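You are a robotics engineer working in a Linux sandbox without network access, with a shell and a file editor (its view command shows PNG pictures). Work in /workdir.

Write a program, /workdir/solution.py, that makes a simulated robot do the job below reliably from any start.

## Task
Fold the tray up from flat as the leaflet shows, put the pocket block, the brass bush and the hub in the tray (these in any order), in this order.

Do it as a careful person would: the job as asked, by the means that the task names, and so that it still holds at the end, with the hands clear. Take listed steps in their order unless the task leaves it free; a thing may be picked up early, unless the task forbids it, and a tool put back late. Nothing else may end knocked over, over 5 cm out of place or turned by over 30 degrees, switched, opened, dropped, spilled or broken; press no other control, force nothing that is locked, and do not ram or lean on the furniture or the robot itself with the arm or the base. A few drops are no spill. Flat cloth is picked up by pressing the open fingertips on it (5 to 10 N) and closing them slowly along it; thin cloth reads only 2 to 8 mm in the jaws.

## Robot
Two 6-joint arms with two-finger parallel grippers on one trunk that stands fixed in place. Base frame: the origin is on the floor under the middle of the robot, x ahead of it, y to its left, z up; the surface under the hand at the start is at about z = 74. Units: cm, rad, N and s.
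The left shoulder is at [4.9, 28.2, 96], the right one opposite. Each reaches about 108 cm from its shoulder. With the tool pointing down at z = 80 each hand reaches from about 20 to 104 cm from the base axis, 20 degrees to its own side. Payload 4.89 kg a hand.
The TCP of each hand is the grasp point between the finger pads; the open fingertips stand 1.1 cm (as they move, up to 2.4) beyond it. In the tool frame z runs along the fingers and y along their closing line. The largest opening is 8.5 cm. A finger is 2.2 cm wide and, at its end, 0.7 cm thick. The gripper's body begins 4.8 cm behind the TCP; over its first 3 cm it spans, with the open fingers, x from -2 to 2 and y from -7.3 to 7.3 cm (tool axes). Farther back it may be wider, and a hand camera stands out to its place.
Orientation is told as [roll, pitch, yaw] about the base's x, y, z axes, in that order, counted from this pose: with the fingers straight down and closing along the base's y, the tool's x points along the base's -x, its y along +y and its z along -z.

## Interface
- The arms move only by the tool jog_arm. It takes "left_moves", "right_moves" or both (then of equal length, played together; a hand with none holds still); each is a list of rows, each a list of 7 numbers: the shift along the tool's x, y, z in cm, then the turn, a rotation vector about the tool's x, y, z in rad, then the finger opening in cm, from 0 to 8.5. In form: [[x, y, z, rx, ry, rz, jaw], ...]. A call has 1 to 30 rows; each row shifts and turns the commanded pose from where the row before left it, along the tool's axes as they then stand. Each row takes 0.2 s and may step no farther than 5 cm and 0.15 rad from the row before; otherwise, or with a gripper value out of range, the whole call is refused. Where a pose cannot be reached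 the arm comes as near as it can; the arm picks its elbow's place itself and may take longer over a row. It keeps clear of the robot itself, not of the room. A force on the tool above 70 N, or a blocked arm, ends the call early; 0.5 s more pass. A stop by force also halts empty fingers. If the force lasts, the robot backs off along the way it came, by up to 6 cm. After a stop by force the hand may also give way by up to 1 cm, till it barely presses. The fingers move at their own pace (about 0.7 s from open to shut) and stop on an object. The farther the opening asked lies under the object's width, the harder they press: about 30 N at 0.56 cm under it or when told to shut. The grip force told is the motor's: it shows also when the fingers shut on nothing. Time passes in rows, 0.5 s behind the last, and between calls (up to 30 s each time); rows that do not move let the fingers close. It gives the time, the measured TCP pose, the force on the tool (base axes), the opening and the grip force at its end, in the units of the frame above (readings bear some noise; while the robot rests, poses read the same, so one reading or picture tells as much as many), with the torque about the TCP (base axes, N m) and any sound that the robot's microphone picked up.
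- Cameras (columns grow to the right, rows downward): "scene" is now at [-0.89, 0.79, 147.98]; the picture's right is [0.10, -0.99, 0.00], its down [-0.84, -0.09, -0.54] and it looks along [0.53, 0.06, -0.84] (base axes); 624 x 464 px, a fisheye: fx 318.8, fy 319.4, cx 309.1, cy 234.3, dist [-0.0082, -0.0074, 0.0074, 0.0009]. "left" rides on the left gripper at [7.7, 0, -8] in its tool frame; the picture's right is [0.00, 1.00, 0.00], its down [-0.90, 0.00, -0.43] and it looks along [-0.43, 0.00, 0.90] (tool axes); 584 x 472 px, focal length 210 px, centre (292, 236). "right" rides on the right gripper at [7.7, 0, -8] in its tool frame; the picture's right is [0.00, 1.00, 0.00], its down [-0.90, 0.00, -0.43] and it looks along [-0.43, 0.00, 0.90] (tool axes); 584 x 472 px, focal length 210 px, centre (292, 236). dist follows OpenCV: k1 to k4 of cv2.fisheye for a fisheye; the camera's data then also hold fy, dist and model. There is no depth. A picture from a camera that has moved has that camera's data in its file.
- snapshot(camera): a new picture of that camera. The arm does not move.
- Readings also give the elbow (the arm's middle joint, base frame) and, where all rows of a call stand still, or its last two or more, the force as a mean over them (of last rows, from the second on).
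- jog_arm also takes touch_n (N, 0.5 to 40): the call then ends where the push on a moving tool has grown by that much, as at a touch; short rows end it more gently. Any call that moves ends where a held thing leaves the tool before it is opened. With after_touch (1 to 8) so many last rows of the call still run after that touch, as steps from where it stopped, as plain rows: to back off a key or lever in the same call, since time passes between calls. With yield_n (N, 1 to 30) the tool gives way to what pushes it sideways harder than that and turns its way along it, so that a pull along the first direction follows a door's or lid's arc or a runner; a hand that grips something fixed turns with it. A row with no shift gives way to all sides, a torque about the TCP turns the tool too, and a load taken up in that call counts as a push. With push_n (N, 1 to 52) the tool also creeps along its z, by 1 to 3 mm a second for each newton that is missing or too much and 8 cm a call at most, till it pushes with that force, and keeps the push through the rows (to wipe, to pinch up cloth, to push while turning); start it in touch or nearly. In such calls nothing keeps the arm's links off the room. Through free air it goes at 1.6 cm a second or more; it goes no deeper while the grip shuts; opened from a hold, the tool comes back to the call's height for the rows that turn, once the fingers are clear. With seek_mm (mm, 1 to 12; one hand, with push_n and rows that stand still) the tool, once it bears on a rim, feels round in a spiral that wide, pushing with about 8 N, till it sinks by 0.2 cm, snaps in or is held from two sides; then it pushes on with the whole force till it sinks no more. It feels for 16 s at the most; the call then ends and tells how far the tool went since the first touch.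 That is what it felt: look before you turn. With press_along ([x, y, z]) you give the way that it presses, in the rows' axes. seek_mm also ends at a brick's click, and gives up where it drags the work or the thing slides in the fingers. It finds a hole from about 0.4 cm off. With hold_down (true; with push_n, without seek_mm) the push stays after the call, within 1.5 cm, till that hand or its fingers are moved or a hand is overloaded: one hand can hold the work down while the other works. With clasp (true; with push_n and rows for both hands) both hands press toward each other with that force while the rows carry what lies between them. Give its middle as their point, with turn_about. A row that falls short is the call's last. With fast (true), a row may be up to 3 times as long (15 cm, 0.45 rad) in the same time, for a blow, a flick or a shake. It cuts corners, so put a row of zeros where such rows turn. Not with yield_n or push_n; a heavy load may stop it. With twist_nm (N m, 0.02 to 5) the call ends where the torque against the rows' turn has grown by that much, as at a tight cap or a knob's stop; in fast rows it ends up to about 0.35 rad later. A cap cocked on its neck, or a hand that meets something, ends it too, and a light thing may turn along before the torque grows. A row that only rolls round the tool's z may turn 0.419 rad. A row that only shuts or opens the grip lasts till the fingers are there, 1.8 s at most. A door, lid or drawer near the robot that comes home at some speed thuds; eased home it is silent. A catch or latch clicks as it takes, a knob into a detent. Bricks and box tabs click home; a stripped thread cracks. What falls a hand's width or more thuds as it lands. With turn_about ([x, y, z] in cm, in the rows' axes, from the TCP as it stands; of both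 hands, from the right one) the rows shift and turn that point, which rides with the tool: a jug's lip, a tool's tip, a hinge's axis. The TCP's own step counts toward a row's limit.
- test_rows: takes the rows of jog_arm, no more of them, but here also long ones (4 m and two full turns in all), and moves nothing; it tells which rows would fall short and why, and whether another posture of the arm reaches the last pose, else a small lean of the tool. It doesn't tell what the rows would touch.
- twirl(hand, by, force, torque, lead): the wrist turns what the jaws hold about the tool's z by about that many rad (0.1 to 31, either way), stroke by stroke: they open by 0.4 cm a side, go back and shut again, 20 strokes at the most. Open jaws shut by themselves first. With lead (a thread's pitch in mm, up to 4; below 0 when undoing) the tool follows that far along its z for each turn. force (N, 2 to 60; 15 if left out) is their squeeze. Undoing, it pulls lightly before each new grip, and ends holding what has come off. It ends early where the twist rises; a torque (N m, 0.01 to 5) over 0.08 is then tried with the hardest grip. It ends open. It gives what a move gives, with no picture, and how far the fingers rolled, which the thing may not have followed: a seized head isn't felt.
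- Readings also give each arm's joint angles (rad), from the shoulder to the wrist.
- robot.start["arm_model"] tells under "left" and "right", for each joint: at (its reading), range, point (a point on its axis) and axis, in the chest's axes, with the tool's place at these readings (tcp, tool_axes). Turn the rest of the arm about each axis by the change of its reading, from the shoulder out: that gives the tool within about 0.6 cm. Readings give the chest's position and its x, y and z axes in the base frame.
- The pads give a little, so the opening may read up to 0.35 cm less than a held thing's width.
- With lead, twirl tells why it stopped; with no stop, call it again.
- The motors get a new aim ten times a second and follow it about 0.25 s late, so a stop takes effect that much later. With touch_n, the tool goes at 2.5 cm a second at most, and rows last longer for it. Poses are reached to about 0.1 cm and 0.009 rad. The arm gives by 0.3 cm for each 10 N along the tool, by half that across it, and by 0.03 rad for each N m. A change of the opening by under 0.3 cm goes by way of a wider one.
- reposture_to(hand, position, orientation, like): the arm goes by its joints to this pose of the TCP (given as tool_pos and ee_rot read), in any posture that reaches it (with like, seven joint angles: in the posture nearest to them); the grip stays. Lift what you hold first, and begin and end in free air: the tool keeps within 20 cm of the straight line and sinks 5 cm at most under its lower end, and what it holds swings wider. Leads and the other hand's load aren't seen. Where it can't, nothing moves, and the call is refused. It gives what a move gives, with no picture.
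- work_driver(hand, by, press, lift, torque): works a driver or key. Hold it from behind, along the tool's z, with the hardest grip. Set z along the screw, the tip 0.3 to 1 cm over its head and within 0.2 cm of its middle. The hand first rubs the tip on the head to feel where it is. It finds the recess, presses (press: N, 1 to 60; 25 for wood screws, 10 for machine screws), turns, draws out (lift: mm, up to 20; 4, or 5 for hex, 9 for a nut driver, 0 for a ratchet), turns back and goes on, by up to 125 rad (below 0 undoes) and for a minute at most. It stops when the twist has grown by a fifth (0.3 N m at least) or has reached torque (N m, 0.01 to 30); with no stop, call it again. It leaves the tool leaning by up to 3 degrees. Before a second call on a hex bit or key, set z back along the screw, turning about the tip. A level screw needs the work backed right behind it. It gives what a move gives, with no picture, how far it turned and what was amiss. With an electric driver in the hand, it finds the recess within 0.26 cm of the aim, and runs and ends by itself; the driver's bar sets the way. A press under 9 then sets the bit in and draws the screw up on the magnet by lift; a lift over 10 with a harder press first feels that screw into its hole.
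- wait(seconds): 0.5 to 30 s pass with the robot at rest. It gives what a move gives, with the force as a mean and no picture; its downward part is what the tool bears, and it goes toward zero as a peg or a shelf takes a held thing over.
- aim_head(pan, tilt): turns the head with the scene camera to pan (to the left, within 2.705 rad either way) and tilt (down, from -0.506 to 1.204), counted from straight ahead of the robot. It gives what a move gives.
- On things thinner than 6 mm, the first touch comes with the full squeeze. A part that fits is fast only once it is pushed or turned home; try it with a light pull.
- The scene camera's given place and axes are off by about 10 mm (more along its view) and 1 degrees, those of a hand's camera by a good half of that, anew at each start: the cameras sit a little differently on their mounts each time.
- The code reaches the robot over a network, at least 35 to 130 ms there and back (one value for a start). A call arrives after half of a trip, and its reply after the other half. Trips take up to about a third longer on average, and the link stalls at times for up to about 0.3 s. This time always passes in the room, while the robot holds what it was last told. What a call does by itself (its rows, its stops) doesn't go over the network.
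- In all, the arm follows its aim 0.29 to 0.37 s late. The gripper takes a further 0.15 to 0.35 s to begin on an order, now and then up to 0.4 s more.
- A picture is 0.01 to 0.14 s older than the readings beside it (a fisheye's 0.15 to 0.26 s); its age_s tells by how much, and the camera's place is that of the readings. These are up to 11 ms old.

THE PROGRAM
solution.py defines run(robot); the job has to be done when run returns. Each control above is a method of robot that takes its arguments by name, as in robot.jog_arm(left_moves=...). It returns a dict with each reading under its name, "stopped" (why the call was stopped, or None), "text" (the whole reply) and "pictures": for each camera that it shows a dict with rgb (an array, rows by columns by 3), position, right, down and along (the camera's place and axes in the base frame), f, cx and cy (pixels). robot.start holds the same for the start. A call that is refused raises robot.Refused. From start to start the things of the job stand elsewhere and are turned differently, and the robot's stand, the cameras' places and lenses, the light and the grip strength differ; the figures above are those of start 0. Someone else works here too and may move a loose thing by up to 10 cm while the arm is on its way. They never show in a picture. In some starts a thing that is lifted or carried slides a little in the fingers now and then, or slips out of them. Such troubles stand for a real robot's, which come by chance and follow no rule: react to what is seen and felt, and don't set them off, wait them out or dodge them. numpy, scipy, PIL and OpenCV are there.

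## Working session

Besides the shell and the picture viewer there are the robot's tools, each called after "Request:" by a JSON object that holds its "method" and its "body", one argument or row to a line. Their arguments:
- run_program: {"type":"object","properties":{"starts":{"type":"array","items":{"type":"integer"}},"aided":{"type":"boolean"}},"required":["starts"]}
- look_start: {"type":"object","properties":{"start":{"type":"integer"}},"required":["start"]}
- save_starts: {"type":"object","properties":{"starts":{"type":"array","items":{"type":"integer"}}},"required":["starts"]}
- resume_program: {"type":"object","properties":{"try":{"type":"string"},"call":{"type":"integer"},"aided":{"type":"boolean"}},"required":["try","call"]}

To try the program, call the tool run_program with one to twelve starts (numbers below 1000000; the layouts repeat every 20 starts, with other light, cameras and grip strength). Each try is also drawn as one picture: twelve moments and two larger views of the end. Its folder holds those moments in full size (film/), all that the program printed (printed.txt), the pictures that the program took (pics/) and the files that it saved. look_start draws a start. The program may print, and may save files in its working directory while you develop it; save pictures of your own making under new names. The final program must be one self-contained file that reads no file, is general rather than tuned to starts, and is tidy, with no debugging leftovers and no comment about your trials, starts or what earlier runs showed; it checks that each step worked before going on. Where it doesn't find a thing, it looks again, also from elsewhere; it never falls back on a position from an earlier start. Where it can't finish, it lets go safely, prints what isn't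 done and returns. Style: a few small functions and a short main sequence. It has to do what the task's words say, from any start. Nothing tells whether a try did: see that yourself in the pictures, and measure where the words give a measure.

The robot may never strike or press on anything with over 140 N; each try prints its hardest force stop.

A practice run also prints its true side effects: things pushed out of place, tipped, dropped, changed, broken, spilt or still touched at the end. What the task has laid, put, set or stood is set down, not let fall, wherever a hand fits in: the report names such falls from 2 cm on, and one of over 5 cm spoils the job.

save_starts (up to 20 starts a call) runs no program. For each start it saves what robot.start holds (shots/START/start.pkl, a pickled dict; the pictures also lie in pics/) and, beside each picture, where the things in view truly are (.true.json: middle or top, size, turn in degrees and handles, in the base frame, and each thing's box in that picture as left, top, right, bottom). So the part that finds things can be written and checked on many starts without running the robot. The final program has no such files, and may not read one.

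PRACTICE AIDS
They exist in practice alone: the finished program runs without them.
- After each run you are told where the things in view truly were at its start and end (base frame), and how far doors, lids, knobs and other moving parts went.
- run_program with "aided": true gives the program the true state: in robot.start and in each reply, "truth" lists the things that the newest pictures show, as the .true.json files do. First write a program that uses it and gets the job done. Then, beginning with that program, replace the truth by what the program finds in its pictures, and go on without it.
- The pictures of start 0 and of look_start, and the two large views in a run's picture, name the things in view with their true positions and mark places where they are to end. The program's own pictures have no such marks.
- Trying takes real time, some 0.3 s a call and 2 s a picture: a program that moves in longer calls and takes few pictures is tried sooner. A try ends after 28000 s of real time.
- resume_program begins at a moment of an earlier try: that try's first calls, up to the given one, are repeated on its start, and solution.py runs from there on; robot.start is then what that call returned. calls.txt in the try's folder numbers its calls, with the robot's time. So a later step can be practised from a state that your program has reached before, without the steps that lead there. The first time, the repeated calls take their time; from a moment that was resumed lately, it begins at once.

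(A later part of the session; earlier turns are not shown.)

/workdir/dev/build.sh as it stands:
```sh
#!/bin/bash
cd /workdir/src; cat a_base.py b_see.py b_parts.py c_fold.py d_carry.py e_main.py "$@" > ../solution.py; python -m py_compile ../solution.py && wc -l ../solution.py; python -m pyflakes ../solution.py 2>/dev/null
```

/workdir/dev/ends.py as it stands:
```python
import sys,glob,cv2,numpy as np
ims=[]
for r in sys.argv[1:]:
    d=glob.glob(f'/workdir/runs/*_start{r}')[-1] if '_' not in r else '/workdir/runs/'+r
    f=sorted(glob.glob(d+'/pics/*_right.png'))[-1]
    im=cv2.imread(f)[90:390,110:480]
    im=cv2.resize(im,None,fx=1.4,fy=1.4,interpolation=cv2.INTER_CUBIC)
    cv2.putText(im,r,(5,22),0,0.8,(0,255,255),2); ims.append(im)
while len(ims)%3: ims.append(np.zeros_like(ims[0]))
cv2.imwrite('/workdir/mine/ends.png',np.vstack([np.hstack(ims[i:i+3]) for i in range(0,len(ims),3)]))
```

Request:
{"method": "run_program", "body": {
  "starts": [102,106,111,107],
  "aided": true
}}

```text
start 102: the program ran to its end; ended at 737 s after 380 calls; force stops 0; side effects: ds bush was dropped, not set down; brass bush was let fall 7 cm into its place; picture: runs/056_start102/film.png
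truly, at the start (base frame, cm): tray middle [58.9, 5.1, 74.1], turned -115.0 degrees; pocket block middle [59.9, 41.1, 75.1], turned 36.0 degrees; tray inside top [59.3, 5.0, 74.3], turned -115.0 degrees; brass bush middle [66.8, -32.1, 75.6], turned 154.0 degrees; hub middle [67.7, -23.1, 75.3], turned 56.0 degrees; tray left inner wall middle [67.0, 22.5, 74.1], turned to 0.0 degrees (shut 90.0, open 0.0); tray left wall top middle [65.8, 19.9, 74.1], turned to 0.0 degrees (shut 90.0, open 0.0); tray left outer wall middle [64.6, 17.3, 74.1], turned to 0.0 degrees (shut 90.0, open 0.0); tray left back ear middle [72.3, 13.5, 74.1], turned to 0.0 degrees (shut 90.0, open 0.0); tray left front ear middle [56.7, 20.7, 74.1], turned to 0.0 degrees (shut 90.0, open 0.0); tray right back ear middle [61.1, -10.4, 74.1], turned to 0.0 degrees (shut 90.0, open 0.0); tray leaflet middle [88.2, -10.4, 87.3], turned -75.0 degrees; tray right inner wall middle [50.8, -12.2, 74.1], turned to 0.0 degrees (shut 90.0, open 0.0); sticky notes middle [95.0, -41.0, 74.5], turned -76.0 degrees; tray right wall top middle [52.0, -9.6, 74.1], turned to 0.0 degrees (shut 90.0, open 0.0); tray back wall middle [66.8, 1.5, 74.1], turned to 0.0 degrees (shut 90.0, open 0.0)
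truly, at the end (base frame, cm): tray middle [58.3, 4.3, 74.1], turned -115.0 degrees; pocket block middle [60.1, 8.2, 75.4], turned -24.0 degrees; tray inside top [58.7, 4.1, 74.3], turned -115.0 degrees; brass bush middle [59.1, -0.8, 75.9], turned 152.0 degrees; hub middle [54.3, 1.5, 75.6], turned -32.0 degrees; tray right wall top middle [53.9, -5.3, 79.2], turned to 90.4 degrees (shut 90.0, open 0.0); tray right back ear middle [57.2, -6.8, 76.7], turned to 89.5 degrees (shut 90.0, open 0.0); tray right outer wall middle [53.8, -5.6, 76.7], turned to 89.4 degrees (shut 90.0, open 0.0); tray right inner wall middle [54.1, -4.9, 76.7], turned to 88.8 degrees (shut 90.0, open 0.0); tray left wall top middle [62.7, 13.9, 79.3], turned to 88.9 degrees (shut 90.0, open 0.0); tray right front ear middle [50.8, -3.8, 76.6], turned to 89.5 degrees (shut 90.0, open 0.0); tray left outer wall middle [62.9, 14.2, 76.7], turned to 89.4 degrees (shut 90.0, open 0.0); tray left inner wall middle [62.6, 13.5, 76.7], turned to 90.3 degrees (shut 90.0, open 0.0); tray left back ear middle [66.0, 12.3, 76.7], turned to 89.5 degrees (shut 90.0, open 0.0); tray front wall middle [52.7, 6.9, 76.7], turned to 89.2 degrees (shut 90.0, open 0.0); tray back wall middle [64.1, 1.7, 76.7], turned to 86.6 degrees (shut 90.0, open 0.0)
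truly, parts that move: tray left inner wall turns from 90 (shut) to 0 (open) degrees: 0 at the start, 0 to 108.4 on the way, 90.3 at the end; tray left wall top turns from 90 (shut) to 0 (open) degrees: 0 at the start, 0 to 98.7 on the way, 88.9 at the end; tray left outer wall turns from 90 (shut) to 0 (open) degrees: 0 at the start, -0.1 to 90.2 on the way, 89.4 at the end; tray left back ear turns from 90 (shut) to 0 (open) degrees: 0 at the start, 0 to 151.9 on the way, 89.5 at the end; tray left front ear turns from 90 (shut) to 0 (open) degrees: 0 at the start, -1.6 to 148.5 on the way, 89.5 at the end; tray right back ear turns from 90 (shut) to 0 (open) degrees: 0 at the start, -0.1 to 148.3 on the way, 89.5 at the end; tray right inner wall turns from 90 (shut) to 0 (open) degrees: 0 at the start, 0 to 109.8 on the way, 88.8 at the end; tray right wall top turns from 90 (shut) to 0 (open) degrees: 0 at the start, 0 to 98.5 on the way, 90.4 at the end
dropped pocket block pocket block 0.3 14.2 1.1 tilt 0; hub 20.0 -21.3 1.3 tilt 0; brass bush 22.9 -29.8 1.6 tilt 0
put the pocket block in the tray: staged drop
dropped hub pocket block -0.1 4.4 1.4 tilt 0; hub -2.8 -13.8 1.3 tilt 0; brass bush 23.0 -29.4 1.6 tilt 0
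put the hub in the tray: staged drop
dropped brass bush pocket block -0.1 4.4 1.4 tilt 0; hub -2.6 -4.1 1.6 tilt 0; brass bush 2.0 -5.9 1.9 tilt 0
put the brass bush in the tray: staged drop
The tray is folded and filled.

start 106: the program ran to its end; ended at 743 s after 384 calls; force stops 0; side effects: none; picture: runs/056_start106/film.png
truly, at the start (base frame, cm): tray middle [50.4, 0.0, 74.1], turned 93.0 degrees; pocket block middle [49.5, 51.4, 75.1], turned -44.0 degrees; tray inside top [50.0, 0.0, 74.3], turned 93.0 degrees; brass bush middle [61.7, -29.1, 75.6], turned -80.0 degrees; hub middle [80.9, -21.7, 75.3], turned 52.0 degrees; tray right wall top middle [49.6, 16.3, 74.1], turned to 0.0 degrees (shut 90.0, open 0.0); tray right inner wall middle [49.4, 19.1, 74.1], turned to 0.0 degrees (shut 90.0, open 0.0); tray right outer wall middle [49.7, 13.4, 74.1], turned to 0.0 degrees (shut 90.0, open 0.0); tray right front ear middle [58.3, 13.6, 74.1], turned to 0.0 degrees (shut 90.0, open 0.0); tray right back ear middle [41.2, 12.8, 74.1], turned to 0.0 degrees (shut 90.0, open 0.0); tray front wall middle [59.1, 0.5, 74.1], turned to 0.0 degrees (shut 90.0, open 0.0); tray back wall middle [41.7, -0.4, 74.1], turned to 0.0 degrees (shut 90.0, open 0.0); tray left inner wall middle [51.3, -19.1, 74.1], turned to 0.0 degrees (shut 90.0, open 0.0); tray left front ear middle [59.6, -12.7, 74.1], turned to 0.0 degrees (shut 90.0, open 0.0); tray left wall top middle [51.2, -16.2, 74.1], turned to 0.0 degrees (shut 90.0, open 0.0); tray left outer wall middle [51.0, -13.3, 74.1], turned to 0.0 degrees (shut 90.0, open 0.0)
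truly, at the end (base frame, cm): tray middle [50.2, 0.0, 74.1], turned 93.0 degrees; pocket block middle [50.0, 4.5, 75.4], turned 3.0 degrees; tray inside top [49.8, 0.0, 74.3], turned 93.0 degrees; brass bush middle [53.5, -4.1, 75.9], turned -78.0 degrees; hub middle [47.9, -4.3, 75.6], turned 45.0 degrees; tray right wall top middle [49.6, 10.6, 79.2], turned to 90.0 degrees (shut 90.0, open 0.0); tray left wall top middle [50.8, -10.5, 79.2], turned to 92.1 degrees (shut 90.0, open 0.0); tray right outer wall middle [49.5, 10.9, 76.7], turned to 89.4 degrees (shut 90.0, open 0.0); tray left outer wall middle [50.8, -10.8, 76.7], turned to 89.4 degrees (shut 90.0, open 0.0); tray right inner wall middle [49.6, 10.2, 76.7], turned to 89.2 degrees (shut 90.0, open 0.0); tray left back ear middle [47.2, -10.7, 76.7], turned to 89.5 degrees (shut 90.0, open 0.0); tray left inner wall middle [50.8, -10.1, 76.7], turned to 87.1 degrees (shut 90.0, open 0.0); tray left front ear middle [54.4, -10.2, 76.7], turned to 89.5 degrees (shut 90.0, open 0.0); tray front wall middle [56.5, 0.4, 76.7], turned to 86.0 degrees (shut 90.0, open 0.0); tray back wall middle [43.9, -0.3, 76.7], turned to 86.9 degrees (shut 90.0, open 0.0)
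truly, parts that move: tray right wall top turns from 90 (shut) to 0 (open) degrees: 0 at the start, 0 to 99.4 on the way, 90 at the end; tray right inner wall turns from 90 (shut) to 0 (open) degrees: 0 at the start, 0 to 105.6 on the way, 89.2 at the end; tray right outer wall turns from 90 (shut) to 0 (open) degrees: 0 at the start, -0.2 to 90.5 on the way, 89.4 at the end; tray right front ear turns from 90 (shut) to 0 (open) degrees: 0 at the start, -0.5 to 150.1 on the way, 89.5 at the end; tray right back ear turns from 90 (shut) to 0 (open) degrees: 0 at the start, 0 to 151.6 on the way, 89.5 at the end; tray front wall turns from 90 (shut) to 0 (open) degrees: 0 at the start, 0 to 134.4 on the way, 86 at the end; tray back wall turns from 90 (shut) to 0 (open) degrees: 0 at the start, 0 to 134 on the way, 86.9 at the end; tray left inner wall turns from 90 (shut) to 0 (open) degrees: 0 at the start, 0 to 109.2 on the way, 87.1 at the end
dropped pocket block pocket block 2.9 -0.2 1.4 tilt 0; hub 29.6 -22.7 1.3 tilt 0; brass bush 10.1 -29.2 1.6 tilt 0
put the pocket block in the tray: staged drop
dropped hub pocket block 0.0 4.5 1.4 tilt 0; hub 10.0 -0.6 1.3 tilt 0; brass bush 9.9 -29.6 1.6 tilt 0
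put the hub in the tray: staged drop
dropped brass bush pocket block 0.0 4.5 1.4 tilt 0; hub -2.6 -4.1 1.6 tilt 0; brass bush 9.6 3.9 1.6 tilt 0
put the brass bush in the tray: staged drop
The tray is folded and filled.

start 111: the program ran to its end; ended at 742 s after 377 calls; force stops 0; side effects: none; picture: runs/056_start111/film.png
truly, at the start (base frame, cm): tray middle [48.0, -2.9, 74.1], turned 105.0 degrees; pocket block middle [65.2, 29.4, 75.1], turned 28.0 degrees; tray inside top [47.7, -3.0, 74.3], turned 105.0 degrees; brass bush middle [68.8, -19.7, 75.6], turned -12.0 degrees; hub middle [64.7, -27.8, 75.3], turned -60.0 degrees; tray left inner wall middle [53.0, -21.4, 74.1], turned to 0.0 degrees (shut 90.0, open 0.0); tray left wall top middle [52.2, -18.6, 74.1], turned to 0.0 degrees (shut 90.0, open 0.0); tray left outer wall middle [51.5, -15.9, 74.1], turned to 0.0 degrees (shut 90.0, open 0.0); tray left front ear middle [59.7, -13.4, 74.1], turned to 0.0 degrees (shut 90.0, open 0.0); tray left back ear middle [43.2, -17.9, 74.1], turned to 0.0 degrees (shut 90.0, open 0.0); tray right front ear middle [52.9, 12.1, 74.1], turned to 0.0 degrees (shut 90.0, open 0.0); tray leaflet middle [84.2, -12.3, 87.3], turned -88.0 degrees; tray front wall middle [56.5, -0.7, 74.1], turned to 0.0 degrees (shut 90.0, open 0.0); tray right inner wall middle [43.1, 15.6, 74.1], turned to 0.0 degrees (shut 90.0, open 0.0); tray right wall top middle [43.8, 12.8, 74.1], turned to 0.0 degrees (shut 90.0, open 0.0); duct tape middle [84.0, 53.0, 76.4], turned -90.0 degrees
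truly, at the end (base frame, cm): tray middle [47.8, -3.4, 74.1], turned 106.0 degrees; pocket block middle [47.0, 1.0, 75.4], turned 16.0 degrees; tray inside top [47.4, -3.5, 74.3], turned 106.0 degrees; brass bush middle [51.8, -7.1, 75.9], turned 18.0 degrees; hub middle [46.8, -8.1, 75.6], turned -59.0 degrees; tray left wall top middle [50.7, -13.5, 79.2], turned to 90.9 degrees (shut 90.0, open 0.0); tray right wall top middle [45.0, 6.7, 79.2], turned to 89.7 degrees (shut 90.0, open 0.0); tray left back ear middle [47.3, -14.5, 76.6], turned to 89.5 degrees (shut 90.0, open 0.0); tray left outer wall middle [50.8, -13.8, 76.7], turned to 89.4 degrees (shut 90.0, open 0.0); tray right outer wall middle [44.9, 7.1, 76.7], turned to 89.4 degrees (shut 90.0, open 0.0); tray left inner wall middle [50.6, -13.2, 76.7], turned to 88.3 degrees (shut 90.0, open 0.0); tray left front ear middle [54.1, -12.6, 76.7], turned to 89.5 degrees (shut 90.0, open 0.0); tray front wall middle [53.8, -1.7, 76.7], turned to 88.2 degrees (shut 90.0, open 0.0); tray back wall middle [41.9, -5.1, 76.7], turned to 89.0 degrees (shut 90.0, open 0.0); duct tape middle [84.0, 53.0, 76.4], turned -90.0 degrees
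truly, parts that move: tray left inner wall turns from 90 (shut) to 0 (open) degrees: 0 at the start, 0 to 109.7 on the way, 88.3 at the end; tray left wall top turns from 90 (shut) to 0 (open) degrees: 0 at the start, 0 to 98.8 on the way, 90.9 at the end; tray left outer wall turns from 90 (shut) to 0 (open) degrees: 0 at the start, -0.1 to 90.6 on the way, 89.4 at the end; tray left front ear turns from 90 (shut) to 0 (open) degrees: 0 at the start, -0.9 to 150.9 on the way, 89.5 at the end; tray left back ear turns from 90 (shut) to 0 (open) degrees: 0 at the start, -0.1 to 149.4 on the way, 89.5 at the end; tray right front ear turns from 90 (shut) to 0 (open) degrees: 0 at the start, -0.9 to 151.7 on the way, 89.5 at the end; tray front wall turns from 90 (shut) to 0 (open) degrees: 0 at the start, 0 to 134.6 on the way, 88.2 at the end; tray right inner wall turns from 90 (shut) to 0 (open) degrees: 0 at the start, 0 to 99.9 on the way, 89.5 at the end
dropped pocket block pocket block 9.6 -0.1 1.1 tilt 0; hub 9.3 -28.4 1.3 tilt 0; brass bush 15.5 -21.7 1.6 tilt 0
put the pocket block in the tray: staged drop
dropped hub pocket block 0.3 4.3 1.4 tilt 0; hub 2.6 -6.7 1.6 tilt 0; brass bush 15.5 -21.7 1.6 tilt 0
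put the hub in the tray: staged drop
dropped brass bush pocket block 0.4 4.5 1.4 tilt 0; hub -2.3 -4.2 1.6 tilt 0; brass bush -9.0 -2.5 1.7 tilt 98
put the brass bush in the tray: staged drop
The tray is folded and filled.

start 107: the program ran to its end; ended at 864 s after 443 calls; force stops 0; side effects: ds bush was dropped, not set down; brass bush was let fall 7 cm into its place; hub was let fall 4 cm into its place; picture: runs/056_start107/film.png
truly, at the start (base frame, cm): tray middle [42.3, 0.5, 74.1], turned -112.0 degrees; pocket block middle [49.9, 28.8, 75.1], turned -177.0 degrees; tray inside top [42.7, 0.4, 74.3], turned -112.0 degrees; brass bush middle [47.1, -43.9, 75.6], turned 144.0 degrees; hub middle [59.4, -35.1, 75.3], turned 20.0 degrees; tray leaflet middle [68.3, -5.1, 87.3], turned -100.0 degrees; tray left back ear middle [55.3, 9.5, 74.1], turned to 0.0 degrees (shut 90.0, open 0.0); tray left wall top middle [48.5, 15.6, 74.1], turned to 0.0 degrees (shut 90.0, open 0.0); tray left outer wall middle [47.4, 12.9, 74.1], turned to 0.0 degrees (shut 90.0, open 0.0); tray left inner wall middle [49.6, 18.2, 74.1], turned to 0.0 degrees (shut 90.0, open 0.0); tray back wall middle [50.4, -2.8, 74.1], turned to 0.0 degrees (shut 90.0, open 0.0); tray left front ear middle [39.4, 16.0, 74.1], turned to 0.0 degrees (shut 90.0, open 0.0); sticky notes middle [90.0, -46.0, 74.5], turned -76.0 degrees; tray front wall middle [34.3, 3.8, 74.1], turned to 0.0 degrees (shut 90.0, open 0.0); tray right back ear middle [45.3, -14.9, 74.1], turned to 0.0 degrees (shut 90.0, open 0.0); calculator middle [85.0, -61.0, 75.0], turned -100.0 degrees
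truly, at the end (base frame, cm): tray middle [44.9, -0.8, 74.1], turned -121.0 degrees; pocket block middle [47.1, 2.8, 75.4], turned 149.0 degrees; tray inside top [45.3, -1.0, 74.3], turned -121.0 degrees; brass bush middle [44.3, -9.2, 75.9], turned 140.0 degrees; hub middle [45.7, 6.0, 77.8], turned 14.0 degrees; tray left wall top middle [50.3, 8.2, 79.3], turned to 88.9 degrees (shut 90.0, open 0.0); tray left outer wall middle [50.5, 8.5, 76.7], turned to 89.4 degrees (shut 90.0, open 0.0); tray right back ear middle [42.6, -11.7, 76.7], turned to 89.5 degrees (shut 90.0, open 0.0); tray left inner wall middle [50.1, 7.9, 76.7], turned to 90.3 degrees (shut 90.0, open 0.0); tray right wall top middle [39.5, -9.9, 79.2], turned to 91.6 degrees (shut 90.0, open 0.0); tray right outer wall middle [39.4, -10.1, 76.7], turned to 89.4 degrees (shut 90.0, open 0.0); tray right inner wall middle [39.7, -9.5, 76.7], turned to 87.6 degrees (shut 90.0, open 0.0); duct tape middle [79.0, 48.0, 76.4], turned -90.0 degrees; tray right front ear middle [36.6, -8.1, 76.6], turned to 89.5 degrees (shut 90.0, open 0.0); tray back wall middle [50.3, -4.0, 76.7], turned to 87.4 degrees (shut 90.0, open 0.0); tray leaflet middle [68.3, -5.1, 87.3], turned -100.0 degrees
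truly, parts that move: tray left back ear turns from 90 (shut) to 0 (open) degrees: 0 at the start, -1.4 to 157.5 on the way, 89.5 at the end; tray left wall top turns from 90 (shut) to 0 (open) degrees: 0 at the start, -0.3 to 94.3 on the way, 88.9 at the end; tray left outer wall turns from 90 (shut) to 0 (open) degrees: 0 at the start, -0.1 to 90.2 on the way, 89.4 at the end; tray left inner wall turns from 90 (shut) to 0 (open) degrees: 0 at the start, 0 to 109.1 on the way, 90.3 at the end; tray back wall turns from 90 (shut) to 0 (open) degrees: 0 at the start, 0 to 134.9 on the way, 87.4 at the end; tray left front ear turns from 90 (shut) to 0 (open) degrees: 0 at the start, -3.3 to 151.5 on the way, 89.5 at the end; tray front wall turns from 90 (shut) to 0 (open) degrees: 0 at the start, 0 to 136.1 on the way, 89.2 at the end; tray right back ear turns from 90 (shut) to 0 (open) degrees: 0 at the start, -1.4 to 150 on the way, 89.5 at the end
dropped pocket block pocket block -3.0 -4.0 1.4 tilt 0; hub 30.0 -26.3 1.3 tilt 0; brass bush 22.0 -39.2 1.6 tilt 0
put the pocket block in the tray: staged drop
put the pocket block in the tray: the fingers met something on their way to the pocket block
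dropped hub pocket block -0.0 4.3 1.4 tilt 0; hub -3.0 6.2 3.8 tilt 0; brass bush 24.1 -35.7 1.6 tilt 0
put the hub in the tray: staged drop
put the hub in the tray: the fingers met something on their way to the hub
put the hub in the tray: the fingers met something on their way to the hub
put the hub in the tray: the fingers met something on their way to the hub
dropped brass bush pocket block 0.1 4.3 1.4 tilt 0; hub -2.7 6.3 3.8 tilt 0; brass bush 4.0 -7.4 1.9 tilt 0
put the brass bush in the tray: staged drop
put the brass bush in the tray: the fingers met something on their way to the brass bush
put the brass bush in the tray: the fingers met something on their way to the brass bush
put the brass bush in the tray: the fingers met something on their way to the brass bush
The tray is folded and filled.
```

```bash
cd /workdir && python dev/ends.py 056_start102 056_start106 056_start111 056_start107 && cat src/d_carry.py | sed -n '28,150p'
```

```text
    arms.move({hand: arms.shifted(hand, 0, min(arms.width(hand) + 1.6, 8.5))}, rows=5)


def jaw_room(eyes, part, place):
    """How far fingers astride a part at this place keep from the tray's walls and the other parts."""
    span = place.world([[x, y * (part.width / 2 + 1.6), 0]
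                        for x in (-HALF_FINGER, HALF_FINGER) for y in np.linspace(-1, 1, 9)])
    walls = np.abs((np.abs(eyes.tray.local(span)[:, :2]) - [6.2, 10.6]).max(axis=1)).min()
    others = [other.distance(span) for other in eyes.parts if other is not part and other.place]
    return min(walls, 2.5, *others)


def grip_place(eyes, part):
    """The part's place; that of a round one is turned so that the jaws have most room."""
    headings = eyes.tray.yaw + np.array([0, 90, 45, -45]) if part.round else [part.place.yaw]
    return max((upright(part.place.origin, yaw) for yaw in headings), key=lambda place: jaw_room(eyes, part, place))


def search(arms, eyes, part):
    """Look for a part with the head, then with each hand from several places."""
    tray = eyes.tray
    arms.travel({hand: parked(tray, hand) for hand in HANDS})
    if any(part.spot(view, eyes.table) for view in eyes.scan()):
        return
    for least in (0.78, 0.6):
        for hand in HANDS:
            for x, y in ((50, 36), (58, 22), (58, 4), (42, 12)):
                lookout = Frame([x, tray.origin[1] + y * SIDE[hand], eyes.table], 0)
                arms.travel({hand: lookout.tip([0, 0, 20], jaw=8.5)})
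                found = part.spot(eyes.view(hand), eyes.table, least)
                if found:
                    break
            arms.travel({hand: parked(tray, hand)})
            if found:
                return
    raise Trouble(f"the {part.name} is nowhere to be seen")


def hover(arms, eyes, part, hand, lowest):
    """Come down over a part in stages, following it by eye; returns the last picture of it."""
    height = HOVER
    for _ in range(3 * TRIES):
        place = grip_place(eyes, part)
        arms.travel({hand: gripping(part, place, height, 8.5)})
        view = eyes.view(hand)
        seen = part.spot(view, eyes.table, least=0.6)
        if not seen or np.linalg.norm(part.place.origin - place.origin) > 1.5:
            rise(arms, eyes.tray, hand)
            height = HOVER
            if not seen:
                search(arms, eyes, part)
        elif height > lowest:
            height = lowest
        else:
            return view
    raise Trouble(f"the {part.name} cannot be followed")


def choose_hand(arms, eyes, part):
    """The hand nearer to a part; the other gets out of the way."""
    if part.place is None:
        search(arms, eyes, part)
    hand = min(HANDS, key=lambda hand: np.linalg.norm(part.place.origin - arms.base[hand]))
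    arms.travel({OTHER[hand]: parked(eyes.tray, OTHER[hand])})
    return hand


def draw_clear(arms, eyes, block, hand):
    """With shut fingers in its pocket, slide the block sideways to where the jaws have more room."""
    place = grip_place(eyes, block)
    goal = max((Frame(place.world([0, y, 0]), place.yaw) for y in (-3.5, 3.5)),
               key=lambda goal: jaw_room(eyes, block, goal))
    arms.move({hand: place.tip([0, 0, CARRY])}, rows=7)
    arms.travel({hand: place.tip([0, 0, 6])})
    if not arms.lower(hand, 5.7, force=4) or arms.fingertip(hand)[2] > eyes.table + 2:
        raise Trouble("the fingers missed the block's pocket")
    way = goal.origin - place.origin
    arms.move({hand: [arms.shifted(hand, shift + 0.3 * UP) for shift in (0, way, 0.85 * way)]}, step=0.4)
    rise(arms, eyes.tray, hand)
    block.place = goal


def pick_up(arms, eyes, part, hand):
    hover(arms, eyes, part, hand, 6)
    if not part.round and jaw_room(eyes, part, part.place) < 1.5:
        draw_clear(arms, eyes, part, hand)
        hover(arms, eyes, part, hand, 6)
    place = grip_place(eyes, part)
    jaw = 2 * part.half[1] + 2 if jaw_room(eyes, part, place) > 2.2 else part.width + 1.2
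    arms.travel({hand: [gripping(part, place, height, jaw) for height in (6, 5.75, 5.5)]})
    if arms.lower(hand, 5.5, force=8, step=0.5) and arms.fingertip(hand)[2] > eyes.table + part.grip + 1:
        raise Trouble(f"the fingers met something on their way to the {part.name}")
    arms.move({hand: arms.shifted(hand, 0, 0.0)}, rows=7)
    if not holds(arms, hand):
        raise Trouble(f"the fingers missed the {part.name}")
    part.place = place
    arms.move({hand: [gripping(part, place, height) for height in (1, CARRY)]}, rows=3, carrying=True)
    if not holds(arms, hand):
        raise Trouble(f"the {part.name} slipped out")


def set_down(arms, hand, part, place, tray):
    """Lower a held part onto a place until it bears, then let go and rise."""
    arms.travel({hand: gripping(part, place, CARRY)}, carrying=True)
    touched = arms.lower(hand, CARRY - 1.8, force=6, step=0.5) or arms.lower(hand, 2.6, force=4)
    if not holds(arms, hand):
        raise Trouble(f"the {part.name} slipped out")
    if not touched or arms.fingertip(hand)[2] > place.origin[2] + part.grip + 2:
        raise Trouble(f"the {part.name} did not come to rest where it should")
    loosen(arms, hand)
    part.place = Frame([*place.origin[:2], tray.origin[2]], place.yaw)
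    arms.move({hand: [arms.shifted(hand, height * UP) for height in (3, 11)]}, rows=3)


def carry(arms, eyes, part, hand, destination):
    """Move a part to destination(); if that fails with the part in hand, put it back."""
    pick_up(arms, eyes, part, hand)
    try:
        set_down(arms, hand, part, destination(), eyes.tray)
    except Trouble:
        if holds(arms, hand):
            rise_to = eyes.table + part.grip + CARRY - arms.fingertip(hand)[2]
            arms.move({hand: arms.shifted(hand, rise_to * UP)}, carrying=True)
```

View /workdir/mine/ends.png

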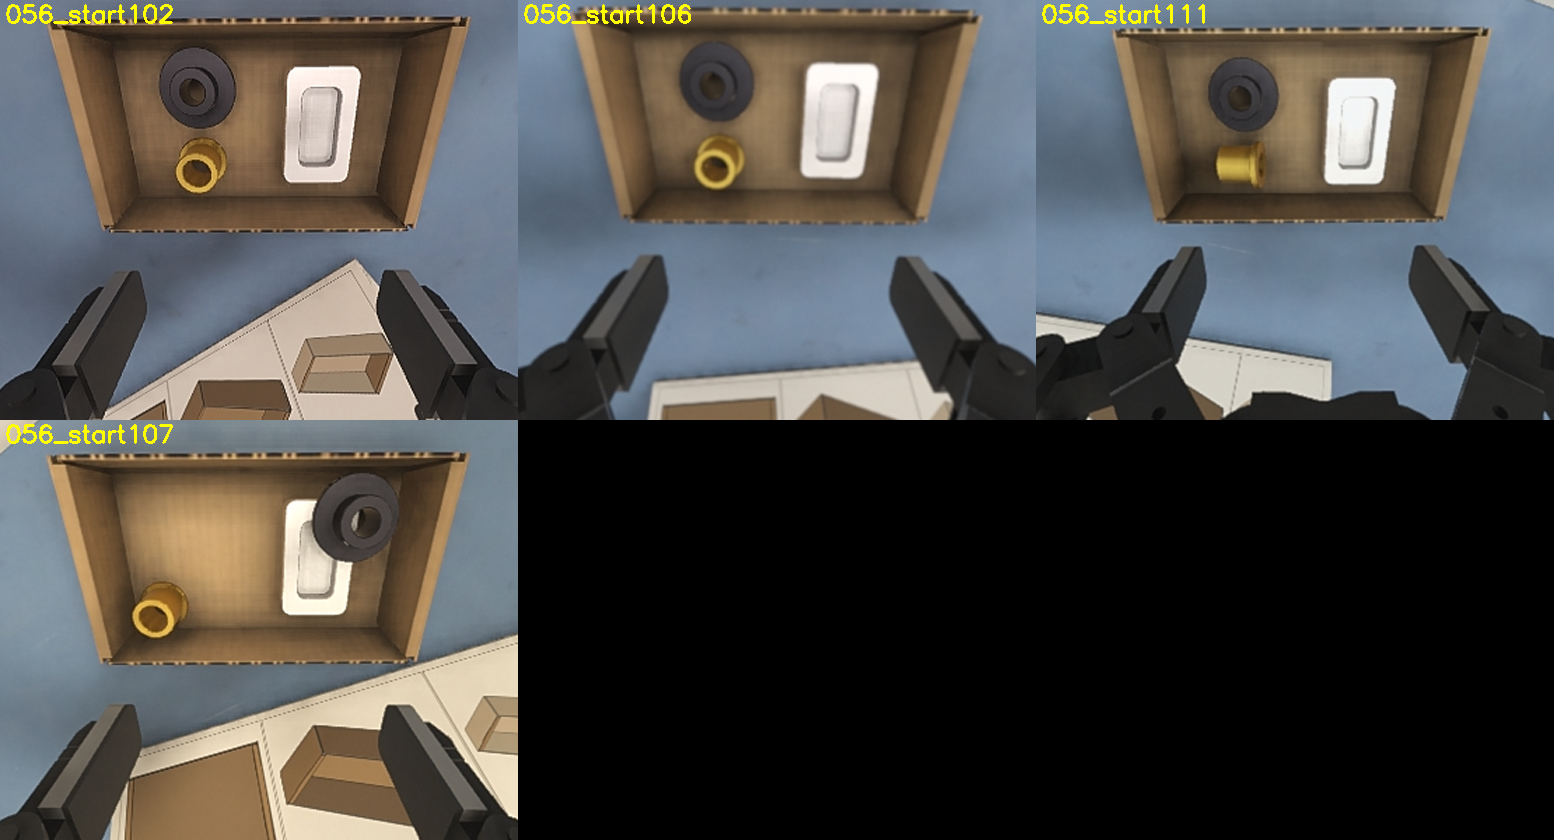

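```bash
cd /workdir && rm -rf dev/src_v5 && cp -r src dev/src_v5 && dev/build.sh && cp solution.py dev/solution_v5_final.py && grep -n "truth\|open(\|pickle\|staged" solution.py; awk 'length>120' solution.py | head; tail -5 solution.py; md5sum solution.py
```

```text
1249 ../solution.py
        if eyes.tray:
            arms.travel({hand: parked(eyes.tray, hand) for hand in HANDS})
    except Trouble as trouble:
        print(f"The hands could not draw back: {trouble}")
    print("Not done: " + "; ".join(undone) if steps[-1][0] in undone else "The tray is folded and filled.")
e2fa3afa8491215bbd08da759b74d1de  solution.py
```

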